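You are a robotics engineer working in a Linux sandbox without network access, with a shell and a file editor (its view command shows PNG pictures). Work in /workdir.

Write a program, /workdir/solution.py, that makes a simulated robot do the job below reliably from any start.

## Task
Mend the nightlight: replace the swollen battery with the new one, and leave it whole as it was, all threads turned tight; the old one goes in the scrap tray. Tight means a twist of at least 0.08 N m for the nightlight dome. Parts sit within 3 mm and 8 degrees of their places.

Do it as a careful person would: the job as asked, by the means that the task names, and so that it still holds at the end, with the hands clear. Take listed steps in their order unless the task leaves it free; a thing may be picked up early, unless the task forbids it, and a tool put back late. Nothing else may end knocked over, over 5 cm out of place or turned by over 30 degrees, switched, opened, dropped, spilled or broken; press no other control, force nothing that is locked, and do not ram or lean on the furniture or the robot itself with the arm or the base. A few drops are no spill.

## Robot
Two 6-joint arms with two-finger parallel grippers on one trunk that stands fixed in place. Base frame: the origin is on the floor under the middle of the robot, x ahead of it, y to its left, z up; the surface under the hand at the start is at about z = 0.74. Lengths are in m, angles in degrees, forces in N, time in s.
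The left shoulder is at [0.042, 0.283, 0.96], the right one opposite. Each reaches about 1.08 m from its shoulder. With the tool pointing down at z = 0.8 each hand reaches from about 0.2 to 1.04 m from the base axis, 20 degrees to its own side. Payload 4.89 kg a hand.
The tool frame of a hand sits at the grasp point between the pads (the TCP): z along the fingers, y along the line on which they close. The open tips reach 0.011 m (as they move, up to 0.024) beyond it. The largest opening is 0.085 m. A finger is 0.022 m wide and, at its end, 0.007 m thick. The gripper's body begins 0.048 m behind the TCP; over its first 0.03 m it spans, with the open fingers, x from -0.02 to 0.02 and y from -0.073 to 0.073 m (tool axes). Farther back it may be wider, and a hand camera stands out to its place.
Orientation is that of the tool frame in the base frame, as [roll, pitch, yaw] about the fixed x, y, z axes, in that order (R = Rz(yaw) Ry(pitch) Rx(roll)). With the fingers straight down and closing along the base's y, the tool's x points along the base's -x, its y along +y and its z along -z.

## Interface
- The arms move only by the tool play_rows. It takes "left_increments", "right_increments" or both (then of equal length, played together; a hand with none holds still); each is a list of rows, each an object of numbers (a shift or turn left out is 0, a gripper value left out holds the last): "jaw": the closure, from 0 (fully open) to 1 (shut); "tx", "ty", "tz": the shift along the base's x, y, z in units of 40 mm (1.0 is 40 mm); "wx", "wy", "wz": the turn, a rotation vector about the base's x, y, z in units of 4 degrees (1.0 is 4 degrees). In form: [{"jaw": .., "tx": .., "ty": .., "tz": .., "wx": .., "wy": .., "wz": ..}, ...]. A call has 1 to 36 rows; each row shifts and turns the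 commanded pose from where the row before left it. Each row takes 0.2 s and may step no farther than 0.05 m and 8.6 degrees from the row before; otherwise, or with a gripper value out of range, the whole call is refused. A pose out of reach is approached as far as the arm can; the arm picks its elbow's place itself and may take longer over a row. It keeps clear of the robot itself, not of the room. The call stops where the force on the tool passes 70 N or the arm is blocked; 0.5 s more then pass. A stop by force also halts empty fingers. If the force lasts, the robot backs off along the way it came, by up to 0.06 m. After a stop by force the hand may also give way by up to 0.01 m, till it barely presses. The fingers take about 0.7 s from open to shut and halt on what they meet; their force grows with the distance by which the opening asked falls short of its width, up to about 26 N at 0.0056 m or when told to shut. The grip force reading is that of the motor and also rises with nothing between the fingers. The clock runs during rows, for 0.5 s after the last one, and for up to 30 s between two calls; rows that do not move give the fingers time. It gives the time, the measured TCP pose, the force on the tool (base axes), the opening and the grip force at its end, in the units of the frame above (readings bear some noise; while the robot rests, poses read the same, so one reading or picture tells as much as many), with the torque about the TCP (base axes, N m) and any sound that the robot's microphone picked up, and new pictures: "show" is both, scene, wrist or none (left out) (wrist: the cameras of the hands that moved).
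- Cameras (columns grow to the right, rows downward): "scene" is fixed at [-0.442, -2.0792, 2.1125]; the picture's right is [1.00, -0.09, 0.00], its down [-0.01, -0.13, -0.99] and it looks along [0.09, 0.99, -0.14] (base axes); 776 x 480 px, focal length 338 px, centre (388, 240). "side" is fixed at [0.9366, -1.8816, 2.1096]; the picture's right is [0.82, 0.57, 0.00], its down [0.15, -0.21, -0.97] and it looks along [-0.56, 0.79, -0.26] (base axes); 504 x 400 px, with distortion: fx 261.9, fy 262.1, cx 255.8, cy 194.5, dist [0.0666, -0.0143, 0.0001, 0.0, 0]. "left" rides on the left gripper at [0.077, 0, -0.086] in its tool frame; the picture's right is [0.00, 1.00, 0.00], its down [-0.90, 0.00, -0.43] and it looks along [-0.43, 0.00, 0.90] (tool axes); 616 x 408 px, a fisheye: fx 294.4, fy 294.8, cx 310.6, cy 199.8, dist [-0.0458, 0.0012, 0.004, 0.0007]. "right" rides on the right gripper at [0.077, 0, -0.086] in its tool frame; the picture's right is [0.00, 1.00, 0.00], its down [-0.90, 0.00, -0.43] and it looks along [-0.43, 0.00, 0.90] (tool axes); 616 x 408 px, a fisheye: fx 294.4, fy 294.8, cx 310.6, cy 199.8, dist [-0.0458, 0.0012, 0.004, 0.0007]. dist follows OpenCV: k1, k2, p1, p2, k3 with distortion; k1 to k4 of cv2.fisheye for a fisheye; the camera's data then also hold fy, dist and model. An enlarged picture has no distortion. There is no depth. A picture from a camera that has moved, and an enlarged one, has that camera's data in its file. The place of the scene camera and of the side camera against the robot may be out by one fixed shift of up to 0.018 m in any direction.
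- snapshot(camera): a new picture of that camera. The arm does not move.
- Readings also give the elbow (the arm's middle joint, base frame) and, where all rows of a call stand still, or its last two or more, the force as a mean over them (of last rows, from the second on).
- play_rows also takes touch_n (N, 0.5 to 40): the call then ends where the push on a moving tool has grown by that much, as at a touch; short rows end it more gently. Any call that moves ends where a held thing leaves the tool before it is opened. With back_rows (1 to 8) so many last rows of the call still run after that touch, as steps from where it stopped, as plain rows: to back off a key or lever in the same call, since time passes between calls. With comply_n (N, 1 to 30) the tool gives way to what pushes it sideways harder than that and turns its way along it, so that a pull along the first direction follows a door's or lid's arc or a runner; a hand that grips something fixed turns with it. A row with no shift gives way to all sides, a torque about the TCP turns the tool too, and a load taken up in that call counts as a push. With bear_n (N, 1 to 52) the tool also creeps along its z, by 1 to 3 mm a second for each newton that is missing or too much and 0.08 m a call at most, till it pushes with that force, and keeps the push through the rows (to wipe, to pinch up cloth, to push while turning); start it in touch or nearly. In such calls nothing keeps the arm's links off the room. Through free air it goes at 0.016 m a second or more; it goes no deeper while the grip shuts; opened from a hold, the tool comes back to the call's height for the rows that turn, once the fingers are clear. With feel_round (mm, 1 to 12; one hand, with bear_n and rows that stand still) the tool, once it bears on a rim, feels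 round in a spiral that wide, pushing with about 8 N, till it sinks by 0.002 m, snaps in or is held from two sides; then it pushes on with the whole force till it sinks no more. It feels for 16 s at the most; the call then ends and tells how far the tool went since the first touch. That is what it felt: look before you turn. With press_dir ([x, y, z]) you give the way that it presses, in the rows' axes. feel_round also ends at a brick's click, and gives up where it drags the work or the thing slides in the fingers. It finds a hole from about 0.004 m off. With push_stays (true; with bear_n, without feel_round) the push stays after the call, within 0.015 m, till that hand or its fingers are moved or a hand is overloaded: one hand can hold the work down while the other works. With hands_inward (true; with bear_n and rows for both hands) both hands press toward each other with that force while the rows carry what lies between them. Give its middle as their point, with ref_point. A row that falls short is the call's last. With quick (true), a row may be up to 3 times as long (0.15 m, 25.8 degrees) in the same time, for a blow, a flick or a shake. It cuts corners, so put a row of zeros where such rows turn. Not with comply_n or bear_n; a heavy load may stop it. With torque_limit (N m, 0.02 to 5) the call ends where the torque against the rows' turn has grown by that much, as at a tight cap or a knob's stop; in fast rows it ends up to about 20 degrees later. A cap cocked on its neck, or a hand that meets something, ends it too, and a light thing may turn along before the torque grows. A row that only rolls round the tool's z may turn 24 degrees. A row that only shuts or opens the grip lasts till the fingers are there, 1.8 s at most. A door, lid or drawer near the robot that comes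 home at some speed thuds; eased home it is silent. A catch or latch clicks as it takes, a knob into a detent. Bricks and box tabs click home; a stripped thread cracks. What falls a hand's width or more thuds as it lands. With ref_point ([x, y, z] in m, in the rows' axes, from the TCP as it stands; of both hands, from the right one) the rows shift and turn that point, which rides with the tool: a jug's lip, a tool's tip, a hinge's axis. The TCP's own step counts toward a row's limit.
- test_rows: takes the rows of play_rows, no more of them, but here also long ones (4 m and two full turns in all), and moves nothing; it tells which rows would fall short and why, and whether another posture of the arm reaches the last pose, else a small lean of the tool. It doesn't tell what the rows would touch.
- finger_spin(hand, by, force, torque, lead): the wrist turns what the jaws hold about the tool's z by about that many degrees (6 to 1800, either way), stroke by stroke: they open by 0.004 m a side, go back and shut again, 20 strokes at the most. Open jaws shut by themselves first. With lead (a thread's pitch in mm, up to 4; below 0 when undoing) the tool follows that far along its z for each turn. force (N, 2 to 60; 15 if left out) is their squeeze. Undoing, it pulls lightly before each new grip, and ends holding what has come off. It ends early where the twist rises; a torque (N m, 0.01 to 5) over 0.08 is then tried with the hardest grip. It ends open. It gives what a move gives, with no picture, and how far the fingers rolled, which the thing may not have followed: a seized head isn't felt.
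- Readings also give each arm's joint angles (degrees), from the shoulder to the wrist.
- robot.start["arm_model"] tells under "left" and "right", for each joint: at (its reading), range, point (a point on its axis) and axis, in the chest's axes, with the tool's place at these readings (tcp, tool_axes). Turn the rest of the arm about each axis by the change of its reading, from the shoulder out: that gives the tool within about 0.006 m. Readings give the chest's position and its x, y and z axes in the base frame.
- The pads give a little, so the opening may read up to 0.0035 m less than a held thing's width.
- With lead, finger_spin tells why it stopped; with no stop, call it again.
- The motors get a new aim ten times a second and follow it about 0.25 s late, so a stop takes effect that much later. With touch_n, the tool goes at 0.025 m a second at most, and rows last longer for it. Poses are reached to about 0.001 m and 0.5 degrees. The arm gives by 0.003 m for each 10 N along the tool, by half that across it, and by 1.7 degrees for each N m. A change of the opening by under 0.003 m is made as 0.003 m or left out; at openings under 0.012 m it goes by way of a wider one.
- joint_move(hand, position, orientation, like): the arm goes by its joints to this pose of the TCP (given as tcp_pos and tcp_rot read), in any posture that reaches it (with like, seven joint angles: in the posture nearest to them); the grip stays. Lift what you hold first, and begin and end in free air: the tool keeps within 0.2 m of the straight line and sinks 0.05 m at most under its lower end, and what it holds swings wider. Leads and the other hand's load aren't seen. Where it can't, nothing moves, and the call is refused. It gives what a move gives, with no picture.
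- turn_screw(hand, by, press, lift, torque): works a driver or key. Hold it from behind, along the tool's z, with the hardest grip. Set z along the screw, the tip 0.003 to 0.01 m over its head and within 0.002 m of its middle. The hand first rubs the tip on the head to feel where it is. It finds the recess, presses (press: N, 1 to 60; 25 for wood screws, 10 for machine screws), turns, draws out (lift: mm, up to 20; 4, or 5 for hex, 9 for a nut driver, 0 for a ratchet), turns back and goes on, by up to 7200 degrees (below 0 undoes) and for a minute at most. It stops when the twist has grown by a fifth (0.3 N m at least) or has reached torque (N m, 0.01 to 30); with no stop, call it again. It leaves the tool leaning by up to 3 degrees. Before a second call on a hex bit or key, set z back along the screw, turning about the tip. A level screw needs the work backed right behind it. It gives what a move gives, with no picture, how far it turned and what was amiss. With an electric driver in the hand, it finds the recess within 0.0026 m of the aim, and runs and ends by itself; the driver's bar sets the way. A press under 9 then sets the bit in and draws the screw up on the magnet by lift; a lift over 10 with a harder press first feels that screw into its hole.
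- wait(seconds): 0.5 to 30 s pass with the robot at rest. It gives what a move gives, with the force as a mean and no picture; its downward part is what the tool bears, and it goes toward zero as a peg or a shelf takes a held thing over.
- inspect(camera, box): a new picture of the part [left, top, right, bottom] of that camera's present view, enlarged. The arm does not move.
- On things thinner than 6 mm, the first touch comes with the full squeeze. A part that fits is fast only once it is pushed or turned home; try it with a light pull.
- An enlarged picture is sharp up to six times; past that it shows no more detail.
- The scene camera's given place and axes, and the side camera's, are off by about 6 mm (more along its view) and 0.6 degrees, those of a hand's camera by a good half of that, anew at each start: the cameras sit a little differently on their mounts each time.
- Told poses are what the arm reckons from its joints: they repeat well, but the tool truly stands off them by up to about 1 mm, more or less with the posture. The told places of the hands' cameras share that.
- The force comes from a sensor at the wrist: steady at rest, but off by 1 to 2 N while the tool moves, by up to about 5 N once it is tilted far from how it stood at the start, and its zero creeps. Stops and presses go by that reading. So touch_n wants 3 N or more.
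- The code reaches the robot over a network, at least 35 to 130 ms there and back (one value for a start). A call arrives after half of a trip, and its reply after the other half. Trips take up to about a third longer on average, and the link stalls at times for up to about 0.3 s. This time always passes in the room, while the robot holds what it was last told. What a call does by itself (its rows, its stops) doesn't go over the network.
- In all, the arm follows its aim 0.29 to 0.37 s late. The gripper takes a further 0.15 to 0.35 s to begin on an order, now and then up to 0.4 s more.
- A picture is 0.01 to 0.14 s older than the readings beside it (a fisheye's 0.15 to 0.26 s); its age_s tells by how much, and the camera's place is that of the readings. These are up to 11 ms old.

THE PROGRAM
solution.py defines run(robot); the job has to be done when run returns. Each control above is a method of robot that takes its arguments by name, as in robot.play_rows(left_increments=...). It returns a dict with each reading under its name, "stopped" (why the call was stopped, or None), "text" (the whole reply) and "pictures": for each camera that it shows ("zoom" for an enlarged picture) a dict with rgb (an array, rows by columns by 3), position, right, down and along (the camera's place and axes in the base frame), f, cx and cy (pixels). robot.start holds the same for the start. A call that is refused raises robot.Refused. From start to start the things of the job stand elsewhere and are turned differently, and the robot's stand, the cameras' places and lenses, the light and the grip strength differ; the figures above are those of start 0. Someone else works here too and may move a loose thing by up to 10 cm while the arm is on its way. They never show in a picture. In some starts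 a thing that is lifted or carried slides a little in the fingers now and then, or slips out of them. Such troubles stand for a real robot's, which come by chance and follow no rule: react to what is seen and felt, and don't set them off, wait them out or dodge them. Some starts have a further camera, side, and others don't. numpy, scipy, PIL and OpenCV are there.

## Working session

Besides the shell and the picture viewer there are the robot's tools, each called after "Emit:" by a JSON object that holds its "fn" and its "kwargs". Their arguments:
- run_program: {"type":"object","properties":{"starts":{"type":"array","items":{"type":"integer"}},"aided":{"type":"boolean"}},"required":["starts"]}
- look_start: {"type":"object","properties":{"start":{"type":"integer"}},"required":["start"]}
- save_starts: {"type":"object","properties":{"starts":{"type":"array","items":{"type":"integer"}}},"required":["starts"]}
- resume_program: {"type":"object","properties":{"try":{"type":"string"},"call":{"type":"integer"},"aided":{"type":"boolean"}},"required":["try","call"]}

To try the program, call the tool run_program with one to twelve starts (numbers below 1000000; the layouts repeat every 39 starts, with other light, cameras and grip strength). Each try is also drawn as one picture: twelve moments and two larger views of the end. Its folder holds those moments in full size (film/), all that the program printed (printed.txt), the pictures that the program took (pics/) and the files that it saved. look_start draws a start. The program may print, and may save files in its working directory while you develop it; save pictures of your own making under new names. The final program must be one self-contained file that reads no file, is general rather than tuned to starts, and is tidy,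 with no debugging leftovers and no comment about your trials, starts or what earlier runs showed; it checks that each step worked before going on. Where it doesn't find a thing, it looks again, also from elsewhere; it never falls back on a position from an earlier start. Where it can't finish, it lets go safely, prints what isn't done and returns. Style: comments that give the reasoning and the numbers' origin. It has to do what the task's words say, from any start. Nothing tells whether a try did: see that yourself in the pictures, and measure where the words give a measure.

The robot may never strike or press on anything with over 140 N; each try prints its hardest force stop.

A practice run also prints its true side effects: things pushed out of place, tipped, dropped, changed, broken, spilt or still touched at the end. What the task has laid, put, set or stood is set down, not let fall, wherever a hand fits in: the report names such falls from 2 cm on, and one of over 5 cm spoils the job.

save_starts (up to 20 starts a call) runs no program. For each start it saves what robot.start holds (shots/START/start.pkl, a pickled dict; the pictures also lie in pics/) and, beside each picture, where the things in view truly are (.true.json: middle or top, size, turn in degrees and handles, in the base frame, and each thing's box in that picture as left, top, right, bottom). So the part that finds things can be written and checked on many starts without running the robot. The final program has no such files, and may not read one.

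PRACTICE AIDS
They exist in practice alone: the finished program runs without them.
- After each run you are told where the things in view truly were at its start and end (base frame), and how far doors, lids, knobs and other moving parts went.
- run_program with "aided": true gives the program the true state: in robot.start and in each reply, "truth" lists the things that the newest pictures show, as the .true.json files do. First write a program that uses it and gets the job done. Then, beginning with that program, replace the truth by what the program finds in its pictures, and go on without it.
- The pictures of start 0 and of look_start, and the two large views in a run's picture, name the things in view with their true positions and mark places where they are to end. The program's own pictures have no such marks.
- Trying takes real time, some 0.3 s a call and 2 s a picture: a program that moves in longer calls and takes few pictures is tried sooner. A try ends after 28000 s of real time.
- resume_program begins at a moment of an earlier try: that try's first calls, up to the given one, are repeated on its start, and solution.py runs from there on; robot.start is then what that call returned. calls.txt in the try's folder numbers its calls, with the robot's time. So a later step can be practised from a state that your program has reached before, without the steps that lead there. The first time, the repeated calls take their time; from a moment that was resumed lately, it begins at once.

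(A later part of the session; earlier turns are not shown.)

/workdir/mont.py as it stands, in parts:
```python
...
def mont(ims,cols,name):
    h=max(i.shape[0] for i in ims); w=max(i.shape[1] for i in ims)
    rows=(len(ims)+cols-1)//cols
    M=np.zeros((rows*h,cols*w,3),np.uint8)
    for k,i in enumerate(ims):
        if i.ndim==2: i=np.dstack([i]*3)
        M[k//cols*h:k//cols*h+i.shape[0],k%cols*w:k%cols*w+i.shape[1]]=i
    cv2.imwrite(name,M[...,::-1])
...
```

```bash
cd /workdir && ls && ls runs && cat aided.py
```

```text
aided.py
e1.py
kin.py
lib0.py
mm.py
mont.py
ortho.py
pics
runs
shots
solution.py
start0
t1.py
tab.py
v
002_start1
004_start0
005_start0
006_start0
007_start0
008_start0
009_start0
010_start0
011_start0
012_start0
013_start0
014_start0
015_start0
016_start21
016_start36
import numpy as np, cv2, pickle
from scipy.spatial.transform import Rotation
TABLE=0.74
SHOULDER={'left':np.array([0.06,0.42]),'right':np.array([0.06,-0.42])}
def turn(yaw):
    c,s=np.cos(np.radians(yaw)),np.sin(np.radians(yaw)); return np.array([[c,-s],[s,c]])
def wrap(a,p=360): return (a+p/2)%p-p/2
def tool_axes(yaw,tilt=0):
    return Rotation.from_euler('ZY',[yaw,-tilt],degrees=True).as_matrix()@np.diag([-1.,1,-1])
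def tip_reach(gap): return np.sqrt(0.0571**2-(gap/2-0.005)**2)-0.032
LOG=[]; TRUTH={}
class Hand:
    def __init__(s,robot,name):
        s.robot,s.name=robot,name; s.take(robot.start); s.yaw=0; s.tilt=0; s.p=s.pos.copy(); s.R=s.axes.copy()
    def take(s,o):
        n=s.name; s.pos=np.array(o[n+'_tcp_pos']); s.axes=Rotation.from_euler('xyz',o[n+'_tcp_rot'],degrees=True).as_matrix()
        s.gap=o[n+'_finger_gap']; s.force=np.array(o[n+'_wrist_force']); s.torque=np.array(o[n+'_torque']); s.joints=o[n+'_joint angles']
        s.heard=o.get('heard') or ''; s.stopped=o['stopped']; s.t=o['t']
        ex=[l for l in o['text'].split('\n') if not l.startswith(('t:','left_','right_','chest','head ')) and 'joints allow' not in l and 'changed by as much' not in l]
        if ex: print('      ',n,o['t'],ex)
        return o
    def resync(s):
        s.p=s.pos.copy(); s.R=s.axes.copy()
        x=s.axes[:,1]; yaw=np.degrees(np.arctan2(-x[0],x[1]))
        near=(s.joints[0]-s.joints[6])*(1 if s.name=='right' else -1)
        s.yaw=near+wrap(yaw-near)
    def play(s,rows,**k):
        return s.take(s.robot.play_rows(**{s.name+'_increments':rows},**k))
    def go(s,xy=None,z=None,yaw=None,tilt=None,gap=None,step=0.03,touch=None,rest=0,about=None):
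        p=s.p.copy()
        if xy is not None: p[:2]=xy[:2]
        if z is not None: p[2]=z
        yaw=s.yaw if yaw is None else yaw; tilt=s.tilt if tilt is None else tilt
        n=int(np.ceil(max(np.linalg.norm(p-s.p)/step,np.hypot(yaw-s.yaw,tilt-s.tilt)/min(7,step*400),1)))
        rows=[];R=s.R
        for i in range(1,n+1):
            R2=tool_axes(s.yaw+(yaw-s.yaw)*i/n,s.tilt+(tilt-s.tilt)*i/n)
            w=Rotation.from_matrix(R2@R.T).as_rotvec(degrees=True); R=R2
            rows.append(dict(zip(('tx','ty','tz','wx','wy','wz'),map(float,np.r_[(p-s.p)/n/0.04,w/4]))))
        if gap is not None: rows[0]['jaw']=float(np.clip(1-gap/0.0853,0,1))
        rows+=[{}]*rest
        k={} if touch is None else {'touch_n':touch}
        p0=s.p
        for i in range(0,len(rows),36):
            s.play(rows[i:i+36],**k)
            if s.stopped: break
        s.yaw,s.tilt=yaw,tilt
        if s.stopped:
            d=p-p0
            if 'lies on the row' in s.stopped and d@d>0: s.p=p0+d*((s.pos-p0)@d/(d@d)); s.R=R
            else: s.resync()
            return False
        s.R=R; s.p=p+0.3*(s.pos-p)*(rest>0 and np.linalg.norm(s.force)<3)
        if np.linalg.norm(s.pos-p)>0.003: print('   SHORT',s.name,p,s.pos)
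        return True
    def grip(s,gap=0):
        s.play([{'jaw':float(np.clip(1-gap/0.0853,0,1))}]); return s.gap
    def bear(s,f,**k):
        s.play([{}]*4,bear_n=f,**k); s.p=s.pos.copy(); return s.heard
    def look(s,tag,P=None,half=110):
        if P is None: o=s.robot.snapshot(camera=s.name); pic=o['pictures'][s.name]
        else:
            q=s.axes.T@(np.array(P)-s.pos)-[0.077,0,-0.086]
            x,y,z=q[1],q@[-0.903,0,-0.43],q@[-0.43,0,0.903]; r=np.hypot(x,y)+1e-9; th=np.arctan2(r,z); d=294.4*th*(1-0.0458*th*th)/r
            u=int(np.clip(310.6+x*d,half,616-half)); v=int(np.clip(199.8+y*d,half,408-half))
            o=s.robot.inspect(camera=s.name,box=[u-half,v-half,u+half,v+half]); pic=o['pictures']['zoom']
        tr={t['name']:t for t in o.get('truth',[])}; TRUTH.update(tr)
        LOG.append(dict(tag=tag,hand=s.name,pic={**pic,'rgb':cv2.imencode('.png',pic['rgb'])[1]},pos=s.pos.copy(),axes=s.axes.copy(),gap=s.gap,truth=dict(TRUTH),t=s.t))
def tr(n):
    t=TRUTH[n]; return np.array(t['centre'][:2]),t['yaw']+90
def rep(h,n,tag):
    t=TRUTH[n]; print(f"{tag}: {n} rel {np.round(h.axes.T@(np.array(t['centre'])-h.pos)*1000,1)} at {t['centre']} dyaw {wrap(t['yaw']+90-h.yaw):.0f} tilt {t['tilt']} gap {h.gap} t {h.t}")
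def seg(P,a,b):
    d=b-a; t=np.clip((P-a)@d/max(d@d,1e-9),0,1); return np.linalg.norm(P-a-t[...,None]*d,axis=-1)
def run(robot):
    try: job(robot)
    finally: pickle.dump(LOG,open('log.pkl','wb'))
def job(robot):
    TRUTH.update({t['name']:t for t in robot.start['truth']})
    L,R=Hand(robot,'left'),Hand(robot,'right')
    L.go([0.68,0.22],1.14,0,6,rest=2); R.go([0.68,-0.22],1.14,0,6,rest=2)
    L.look('survey'); R.look('survey')
    R.go([0.76,-0.40],1.0,0,0,rest=2); R.look('fingers',[0.76,-0.40,1.0],150)
    bat,beta=tr('new battery'); scrap,_=tr('scrap tray')
    edge=0.57 if scrap[0]<0.845 else 0.62 if scrap[0]<0.89 else 0.67
    L.go(bat+[-0.02,0],0.93,0,0,rest=2); L.look('fingers',L.pos,150)
    def hold(first):
        c,lam=tr('nightlight dome' if first else 'nightlight base')
        if not first: c=c+turn(lam)@[0.011,0]
        else:
            L.go(c+[-0.12,0.02],0.95,0,15,rest=2); L.look('lamp',[*c,0.82],130); c,lam=tr('nightlight dome')
        for k in range(3):
            L.go(c+turn(lam)@[-0.12,0],0.90,lam,25,rest=2,gap=0.075); L.look('lamp' if first else 'base',[*c,0.81],150)
            c0=c; c,lam=tr('nightlight base'); c=c+turn(lam)@[0.011,0]
            if np.linalg.norm(c-c0)<0.01: break
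        L.go(c+turn(lam)@[-0.072-0.023,0],0.767+0.033,lam,35,rest=2); L.look('pregrasp',[*(c+turn(lam)@[-0.06,0]),0.77],150)
        L.go(c+turn(lam)@[-0.072,0],0.767,touch=5); L.grip(); print('hold',L.gap,L.force,L.torque)
        return c,lam
    def let_go():
        L.grip(0.07); L.go(L.p[:2]+turn(L.yaw)@[-0.04,0],0.83); L.go(L.p[:2]+[-0.01,0],0.92,tilt=20)
    home,lam0=hold(True)
    G=np.stack(np.meshgrid(np.arange(edge+0.09,0.95,0.005),np.arange(-0.25,0.25,0.005)),-1).reshape(-1,2); G=np.vstack([home,G])
    ok=(np.linalg.norm(G-SHOULDER['right'],axis=1)<0.85)&(np.linalg.norm(G-SHOULDER['left'],axis=1)<0.875)
    W=G[ok][np.argmin(np.linalg.norm(G[ok]-home,axis=1))]; lam=np.clip(lam0,-45,20)
    print('drag',home,lam0,'->',W,lam)
    L.go(W+turn(lam)@[-0.072,0],yaw=lam,step=0.008,rest=2); print('dragged',L.force,L.torque,L.gap); L.look('holder')
    rep(L,'nightlight base','dragged')
    R.go([0.68,-0.30],1.10,0,3,rest=2); R.look('park')
    gate=W+turn(lam)@[0,-0.15]
    G=np.stack(np.meshgrid(np.arange(edge,0.95,0.01),np.arange(-0.55,0,0.01)),-1).reshape(-1,2)
    spots={}; obs=[(scrap,0.082)]
    for n,r in (('dome',0.056),('board',0.046),('lens',0.05)):
        ok=(G[:,0]>edge+r+0.015)&(np.linalg.norm(G-SHOULDER['right'],axis=1)<0.85)&(seg(G,W,W+turn(lam)@[-0.35,0])>0.17)
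        for o,ro in obs: ok&=np.linalg.norm(G-o,axis=1)>r+ro+0.015
        if n=='dome': ok&=(seg(G,gate,scrap)>0.16)&(np.linalg.norm(G-gate,axis=1)>0.28)&(G[:,0]<edge+0.2)
        else: ok&=np.linalg.norm(G-spots['dome'],axis=1)>0.17
        spots[n]=G[ok][np.argmin(np.linalg.norm(G[ok]-gate,axis=1))]; obs.append((spots[n],r))
    print(spots)
    # dome
    R.go(gate,0.97,lam,0,gap=0.06); R.go(W,0.95,rest=2); R.look('knob',[*W,0.86],120); c,_=tr('nightlight dome')
    R.go(c,0.93); R.go(z=0.9055,touch=4); R.grip(); print('knob',R.gap,R.force)
    o=R.take(robot.finger_spin(hand='right',by=-720,force=25,lead=-4)); R.resync(); rolled=o['fingers rolled']; print('spun',R.pos,R.yaw)
    L.look('holder')
    R.go(z=0.94,step=0.006); R.go(z=1.002,step=0.015); R.go(gate,yaw=lam,rest=2); R.look('dome_held',R.pos+[0,0,-0.04],130); rep(R,'nightlight dome','gate')
    R.go(z=0.89); R.go(spots['dome'],rest=2); R.look('dome_held',R.pos+[0,0,-0.04],130);rep(R,'nightlight dome','spot')
    R.go(z=0.87); R.go(z=0.855,touch=3,step=0.002); print('down',R.pos); R.grip(0.06); R.go(z=0.91,rest=2); R.look('dome_parked',[*spots['dome'],0.82],120)
    R.go(gate,0.92)
    def out(n,name,z,gap,zc,zp,zl,yaw,spot):
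        R.go(gate,zl,yaw,gap=gap); R.go(W,zl,rest=2); R.look(n+'_on',[*W,zc],110); c,l=tr(name); 
        R.go(c,z+0.012,yaw=yaw+wrap(l-lam)*(n!='lens'),step=0.015); R.go(z=z,touch=4); R.grip(); print(n,'grip',R.gap,R.force)
        fs=[]
        for k in range(4):
            R.go(z=z+0.004*(k+1),step=0.002); fs.append((R.pos[2],R.force[2]))
        print('pull',fs)
        R.go(z=z+0.04,rest=2); R.look(n+'_held',R.pos+[0,0,-0.015],120); rep(R,name,'lifted'); print(TRUTH['nightlight base'])
        R.go(gate); R.go(z=zp+0.045); R.go(spot,rest=2); R.look(n+'_held',R.pos+[0,0,-0.015],120); rep(R,name,'spot')
        R.go(z=zp+0.008); R.go(z=zp-0.006,touch=3,step=0.002); print('down',R.pos); R.grip(gap); R.go(z=zp+0.055,rest=2); R.look(n+'_parked',[*spot,0.75],110)
    out('lens','prism lens',0.8562,0.075,0.84,0.761,0.905,lam,spots['lens'])
    out('board','light board',0.844,0.044,0.82,0.768,0.885,lam,spots['board'])
    out('old','swollen battery',0.8205,0.054,0.80,0.771,0.87,lam+90,tr('scrap tray')[0])
    R.go(z=0.92,yaw=lam)
    let_go()
    bat,beta=tr('new battery')
    L.go(bat,0.92,beta-90,0,gap=0.054)
    for k in range(3):
        L.go(bat,0.82,beta-90,rest=2); L.look('new_parked',[*bat,0.755],100); b0=bat; bat,beta=tr('new battery')
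        if np.linalg.norm(b0-bat)<0.01: break
    L.go(bat,0.79,beta-90); L.go(z=0.7715,touch=4); L.grip(); L.go(z=0.81,rest=2); L.look('new_held',L.pos+[0,0,-0.015],120); rep(L,'new battery','lifted')
    L.go(z=0.875); L.go(W+turn(lam)@[0,-0.03],yaw=lam-90,rest=2); L.look('cradle',[*W,0.80],130)
    c,l=tr('nightlight base'); c=c+turn(l)@[0.011,0]
    L.go(c,0.865,l-90,rest=2); L.look('new_held',L.pos+[0,0,-0.03],130); rep(L,'new battery','over')
    b,beta=tr('new battery'); L.go(c+L.pos[:2]-b,0.835,step=0.01); L.go(z=0.816,touch=3,step=0.002); print('battery touch',L.pos)
    if L.pos[2]>0.8235: L.bear(8,feel_round=4); print('felt',L.pos)
    print('bear',L.bear(24),L.pos,L.force)
    L.grip(0.054); L.go(z=0.87,rest=2); L.look('new_on',[*W,0.80],110); rep(L,'new battery','in')
    L.go(W+[-0.05,0.05],0.92,lam); W,lam=hold(False)
    def back(n,name,z,gap,zc,zp,zl,hi):
        for k in range(3):
            c,l=tr(name); R.go(c,zp+0.055,lam,gap=gap,rest=2); R.look(n+'_parked',[*c,zp-0.015],110); c0=c; c,l=tr(name)
            if np.linalg.norm(c-c0)<0.01: break
        R.go(c,zp+0.012,l if n=='board' else lam,step=0.015); R.go(z=zp,touch=4); R.grip(); R.go(z=zp+0.04,rest=2); R.look(n+'_held',R.pos+[0,0,-0.02],130); rep(R,name,'lifted')
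        R.go(gate); R.go(z=zl); R.go(W,yaw=lam,rest=2); R.look(n+'_held',R.pos+[0,0,-0.025],130); rep(R,name,'over')
        c,l=tr('nightlight base'); c=c+turn(l)@[0.011,0]; b,_=tr(name)
        R.go(c+R.pos[:2]-b,z+0.014,step=0.01); R.go(z=z-0.004,touch=3,step=0.002); print(n,'touch',R.pos,R.force)
        if R.pos[2]>z+hi: R.bear(8,feel_round=4); print('felt',R.pos)
    R.go(gate,0.92); R.go(W,0.885,lam,rest=2); R.look('new_on',[*W,0.80],110); R.go(gate)
    back('board','light board',0.844,0.044,0.82,0.768,0.885,0.003); print('bear',R.bear(24),R.pos,R.force)
    R.grip(0.044); R.go(z=0.885,rest=2); R.look('board_on',[*W,0.82],110); rep(R,'light board','in'); R.go(gate)
    back('lens','prism lens',0.8562,0.075,0.84,0.7612,0.885,0.003)
    R.grip(0.075); R.go(z=0.905,rest=2); R.look('lens_on',[*W,0.84],110); rep(R,'prism lens','in'); R.go(gate,0.92); R.go(spots['dome'],gap=0.06)
    back('dome','nightlight dome',0.9095,0.06,0.86,0.8635,1.002,0.003)
    L.look('holder')
    o=R.take(robot.finger_spin(hand='right',by=720,force=25,lead=4,torque=0.2)); R.resync(); print('spun',R.pos,R.yaw)
    L.look('holder')
    R.go(z=0.96,gap=0.06); R.go(yaw=lam,rest=2); R.look('knob',[*W,0.86],120); rep(R,'nightlight dome','end'); R.go([0.68,-0.25],1.05,0)
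    L.go(home+turn(lam0)@[-0.072,0],yaw=lam0,step=0.008,rest=2); let_go(); L.go([0.68,0.22],1.1,0,6,rest=2); L.look('survey')
```

```bash
cd /workdir && cat lib0.py && cat ortho.py && cat mm.py && cat mont.py && wc -l kin.py
```

```text
import numpy as np, cv2, pickle
from scipy.spatial.transform import Rotation as Rot
DOWN=np.diag([-1.0,1.0,-1.0])
def Rz(a): return Rot.from_euler('z',a,degrees=True).as_matrix()
def Ry(a): return Rot.from_euler('y',a,degrees=True).as_matrix()
def Rx(a): return Rot.from_euler('x',a,degrees=True).as_matrix()
def down(yaw=0,tilt=0): return Rz(yaw)@Ry(-tilt)@DOWN   # tilt>0: fingers point forward
class Bot:
    def __init__(s,robot):
        s.r=robot; s.last=robot.start; s.n=0; s.truth={}
        s.note(robot.start)
    def note(s,o):
        if 'left_tcp_pos' in o or 'right_tcp_pos' in o: s.last={**s.last,**o}
        for t in o.get('truth',[]) or []: s.truth[t['name']]=t
        if o.get('heard') or 'heard' in o.get('text',''): print('   HEARD',repr(o.get('heard')),o.get('t'))
        return o
    def pos(s,h): return np.array(s.last[h+'_tcp_pos'])
    def rot(s,h): return Rot.from_euler('xyz',s.last[h+'_tcp_rot'],degrees=True).as_matrix()
    def show(s,h,tag=''):
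        o=s.last
        print(tag,'t',o['t'],h,'p',o[h+'_tcp_pos'],'r',o[h+'_tcp_rot'],'F',o[h+'_wrist_force'],'T',o[h+'_torque'],'gap',o[h+'_finger_gap'],'gf',o[h+'_grip_force'],'stop',o['stopped'])
    def rows(s,h,p=None,R=None,jaw=None,step=0.03,ang=6,n=None):
        dp=np.zeros(3) if p is None else np.array(p)-s.pos(h)
        w=np.zeros(3) if R is None else Rot.from_matrix(R@s.rot(h).T).as_rotvec(degrees=True)
        if n is None: n=max(1,int(np.ceil(max(np.linalg.norm(dp)/step,np.linalg.norm(w)/ang))))
        row=dict(zip(('tx','ty','tz'),map(float,dp/n/0.04))); row.update(zip(('wx','wy','wz'),map(float,w/n/4)))
        if jaw is not None: row['jaw']=jaw
        return [dict(row) for _ in range(n)]
    def play(s,h,rows,**k):
        for i in range(0,len(rows),36):
            o=s.note(s.r.play_rows(**{h+'_increments':rows[i:i+36]},**k))
            if o['stopped']: break
        return o
    def move(s,h,p=None,R=None,jaw=None,step=0.03,ang=6,**k):
        return s.play(h,s.rows(h,p,R,jaw,step,ang),**k)
    def rel(s,h,d,**k): return s.move(h,s.pos(h)+np.array(d),**k)
    def jaw(s,h,j,n=1,**k): return s.play(h,[{'jaw':j}]+[{}]*(n-1),**k)
    def snap(s,c):
        return s.note(s.r.snapshot(camera=c))['pictures'][c]
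    def zoom(s,c,box):
        return s.note(s.r.inspect(camera=c,box=[int(b) for b in box]))['pictures']['zoom']
    def aim(s,h,target,dist,yaw,tilt,**k):
        R=down(yaw,tilt)
        al=R@np.array([-0.43,0,0.903]); 
        p=np.array(target)-al*dist-R@np.array([0.077,0,-0.086])
        return s.move(h,p,R,**k)
def project(pic,P):
    P=np.atleast_2d(P)-pic['position']
    x,y,z=P@pic['right'],P@pic['down'],P@pic['along']
    if pic.get('model')=='fisheye':
        r=np.hypot(x,y)+1e-12; th=np.arctan2(r,z); k=pic['dist']
        d=th*(1+k[0]*th**2+k[1]*th**4+k[2]*th**6+k[3]*th**8)/r
        return np.c_[pic['cx']+pic['f']*x*d,pic['cy']+pic['fy']*y*d]
    return np.c_[pic['cx']+pic['f']*x/z,pic['cy']+pic.get('fy',pic['f'])*y/z]
def T(b,*names):
    for n in names:
        t=b.truth.get(n); 
        if t: print('   ',n,t['centre'],t['size'],t['yaw'],t['tilt'],t['foot_top_z'])
def zat(b,h,P,w=110):
    p=b.snap(h); u=project(p,P)[0]; return b.zoom(h,[max(0,u[0]-w),max(0,u[1]-w),min(616,u[0]+w),min(408,u[1]+w)])
def steps(b,h,z0,z1,dz=0.001,fmax=15,xy=None):
    p=b.pos(h); out=[]
    if xy is None: xy=p[:2]
    b.move(h,[xy[0],xy[1],z0],step=0.01)
    for k in range(int(round((z0-z1)/dz))):
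        o=b.play(h,[{'tz':-dz/0.04}])
        f=o[h+'_wrist_force']
        out.append(f"{o[h+'_tcp_pos'][2]:.4f}:{f[0]:.0f},{f[1]:.0f},{f[2]:.1f}"+''.join(' '+l for l in o['text'].split('\n') if 'sound' in l or 'heard' in l or 'stopped' in l))
        if f[2]>fmax: break
    print(' | '.join(out))
def extra(o):
    return [l for l in o['text'].split('\n') if not l.startswith(('t:','left_','right_','chest','head ')) and 'joints allow' not in l]

def press(b,h,fmax,dz=0.002):
    out=[]
    for k in range(20):
        o=b.play(h,[{'tz':-dz/0.04}]); f=o[h+'_wrist_force']
        out.append(f"{o[h+'_tcp_pos'][2]:.4f}:{f[0]:.0f},{f[1]:.0f},{f[2]:.1f} {o.get('heard','')}")
        if f[2]>fmax: break
    print(' | '.join(out))
    b.play(h,[{'tz':f[2]*0.00058/0.04/3}]*3); b.show(h,'relaxed')
def settle(b,h,p,R,n=3,verbose=False):
    for i in range(n):
        o=b.play(h,b.rows(h,p,R)+[{}]*2)
        e=b.pos(h)-p; w=Rot.from_matrix(b.rot(h)@R.T).as_rotvec(degrees=True)
        if verbose: print('   err',np.round(e*1000,1),np.round(w,1))
        if np.abs(e[:2]).max()<0.00025 and np.abs(w).max()<0.25: break
def probe(b,h,c,R,z0,z1,offs,fn=6):
    for dx,dy,da in offs:
        R2=Rz(da)@R
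        p=np.r_[c[:2]+R[:2,:2]@[dx*1e-3,dy*1e-3],z0]
        settle(b,h,p,R2)
        o=b.move(h,[p[0],p[1],z1],touch_n=fn,step=0.001)
        o=b.play(h,[{'tz':-0.001/0.04}]*2+[{}]*2)
        print((dx,dy,da),'z',o[h+'_tcp_pos'][2],'dxy',np.round(R[:2,:2].T@(b.pos(h)-p)[:2]*1000,1),'F',np.round(R.T@o[h+'_wrist_force'],0))
        b.move(h,p+[0,0,0.003],step=0.003)
import pickle,numpy as np,cv2
from lib0 import project
from mont import mont
def ortho(p,z,x0,x1,y0,y1,res):
    xs=np.arange(x1,x0,-res); ys=np.arange(y1,y0,-res)
    X,Y=np.meshgrid(xs,ys,indexing='ij')
    uv=project(p,np.c_[X.ravel(),Y.ravel(),np.full(X.size,z)]).reshape(*X.shape,2).astype(np.float32)
    return cv2.remap(p['rgb'],uv[...,0],uv[...,1],cv2.INTER_LINEAR)
if __name__=='__main__':
    ims=[]
    for s in range(39):
        d=pickle.load(open(f'shots/{s}/start.pkl','rb'))
        a=ortho(d['pictures']['left'],0.74,0.4,1.1,0,0.9,0.005); b=ortho(d['pictures']['right'],0.74,0.4,1.1,-0.9,0,0.005)
        im=np.hstack([a,b]).copy()
        for x in (0.5,0.6): im[int((1.1-x)/0.005),::4]=(0,255,0)
        for y in (-0.6,0,0.6): im[::4,int((0.9-y)/0.005)]=(0,255,0)
        cv2.putText(im,str(s),(2,14),0,0.5,(255,255,0),1); ims.append(im)
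    mont(ims,5,'v/a.png')
import sys,cv2,numpy as np
from mont import mont
out,cols=sys.argv[1],int(sys.argv[2])
mont([cv2.imread(f)[...,::-1] for f in sys.argv[3:]],cols,out)
import pickle,numpy as np,cv2,sys
def mont(ims,cols,name):
    h=max(i.shape[0] for i in ims); w=max(i.shape[1] for i in ims)
    rows=(len(ims)+cols-1)//cols
    M=np.zeros((rows*h,cols*w,3),np.uint8)
    for k,i in enumerate(ims):
        if i.ndim==2: i=np.dstack([i]*3)
        M[k//cols*h:k//cols*h+i.shape[0],k%cols*w:k%cols*w+i.shape[1]]=i
    cv2.imwrite(name,M[...,::-1])
if __name__=='__main__':
    ims=[]
    for s in [1,3,6,8,10,11]:
        d=pickle.load(open(f'shots/{s}/start.pkl','rb'))
        ims.append(d['pictures']['scene']['rgb'])
    mont(ims,2,'v/a.png')
    d=pickle.load(open(f'shots/1/start.pkl','rb'))
    cv2.imwrite('v/b.png',cv2.resize(d['pictures']['scene']['rgb'][100:290,225:415,::-1],None,fx=5,fy=5,interpolation=cv2.INTER_CUBIC))
45 kin.py
```

```bash
cd /workdir && cat > lg.py <<'EOF'
import pickle,cv2,numpy as np,sys
from mont import mont
def load(run):
    L=pickle.load(open(f'runs/{run}/log.pkl','rb'))
    for e in L: e['pic']['rgb']=cv2.imdecode(e['pic']['rgb'],1)
    return L
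if __name__=='__main__':
    L=load(sys.argv[1]); a,b=int(sys.argv[2]),int(sys.argv[3]); w=int(sys.argv[4]) if len(sys.argv)>4 else 308
    ims=[]
    for i,e in list(enumerate(L))[a:b]:
        im=e['pic']['rgb']; im=cv2.resize(im,(w,int(w*im.shape[0]/im.shape[1])),interpolation=cv2.INTER_AREA)
        cv2.putText(im,f"{i} {e['tag']} {e['hand'][0]}",(2,14),0,0.5,(255,255,0),1); ims.append(im)
    mont(ims,1540//w,'v/a.png'); print(len(L))
EOF
python3 lg.py 016_start21 0 25
```

```text
49
```

View /workdir/v/a.png

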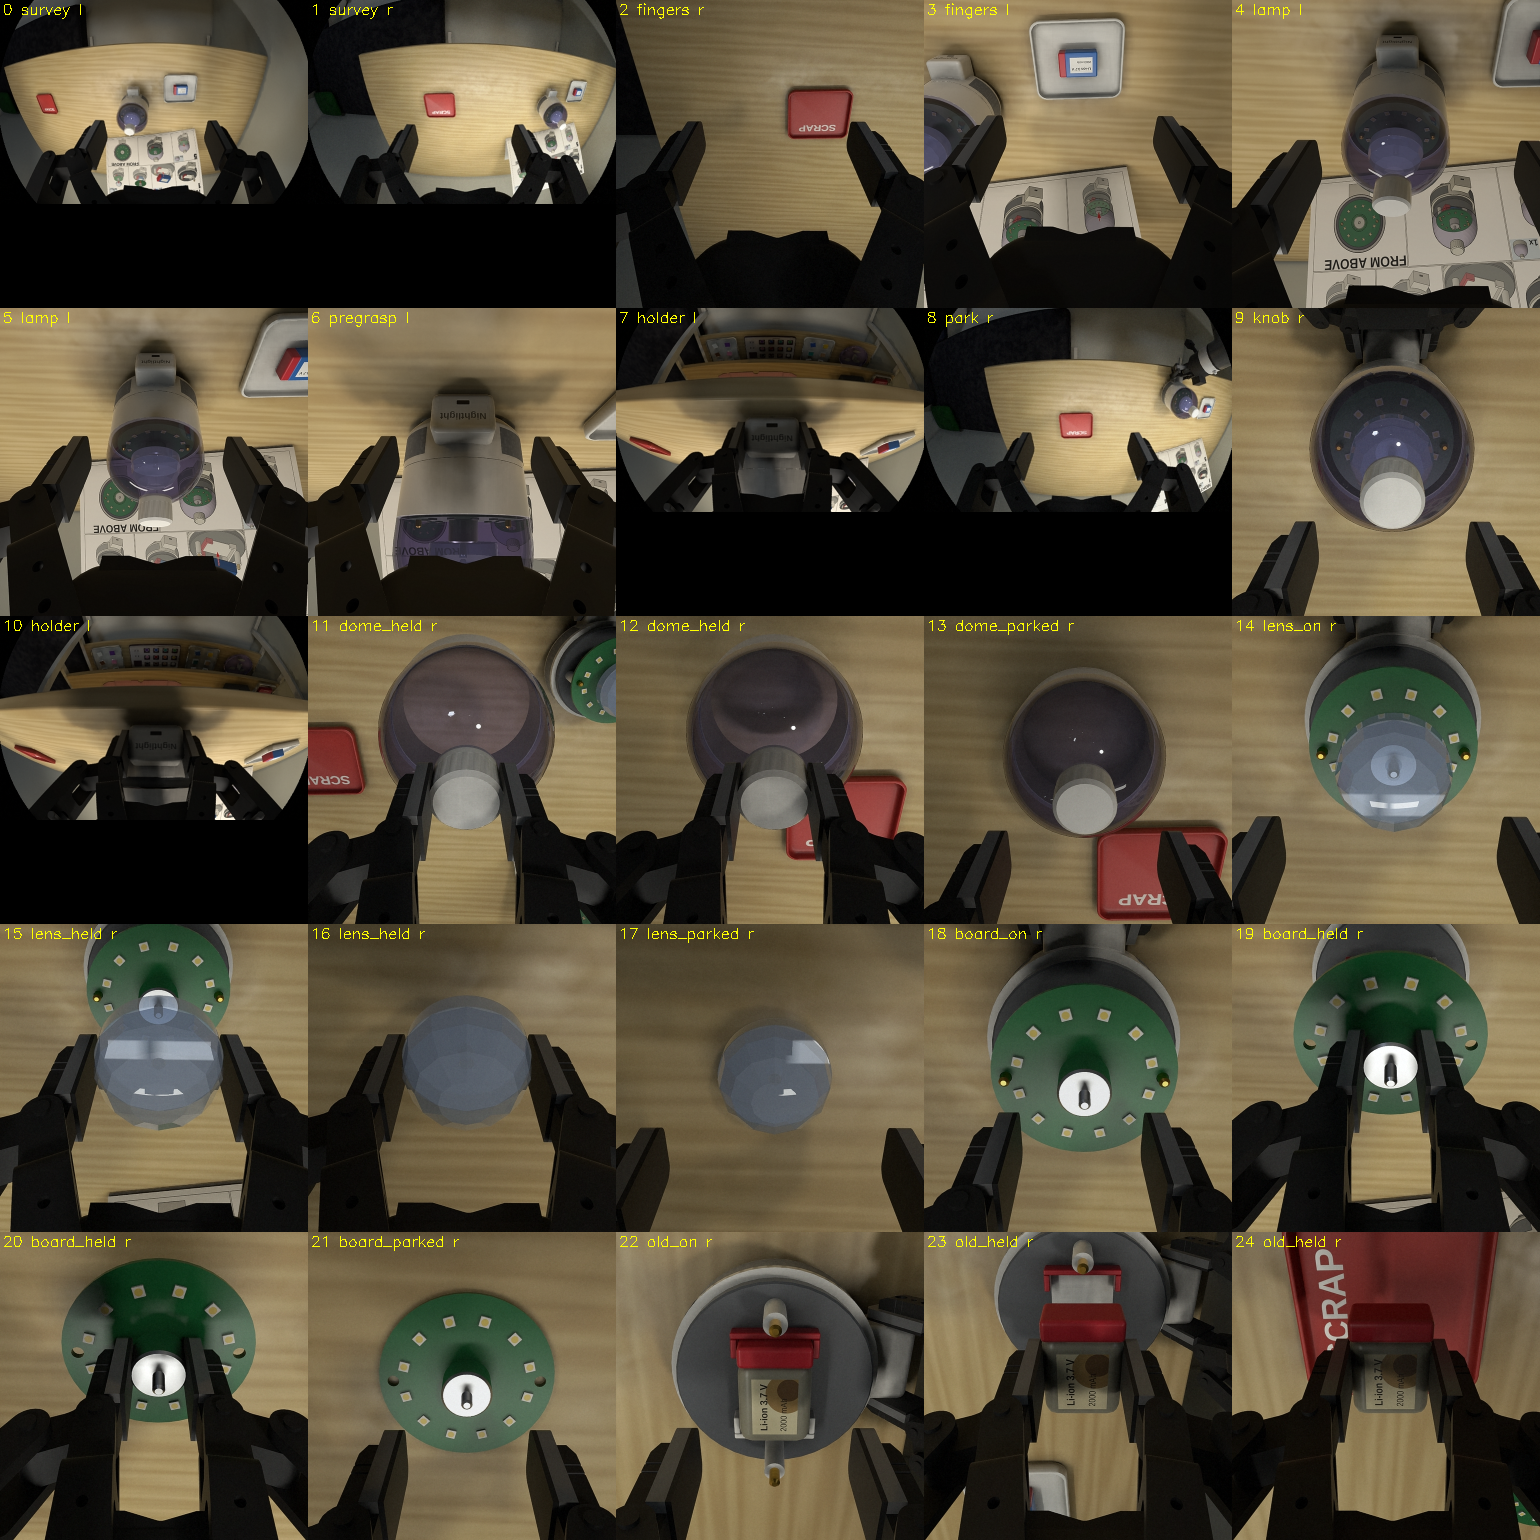

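```bash
cd /workdir && python3 lg.py 016_start21 25 49
```

```text
49
```

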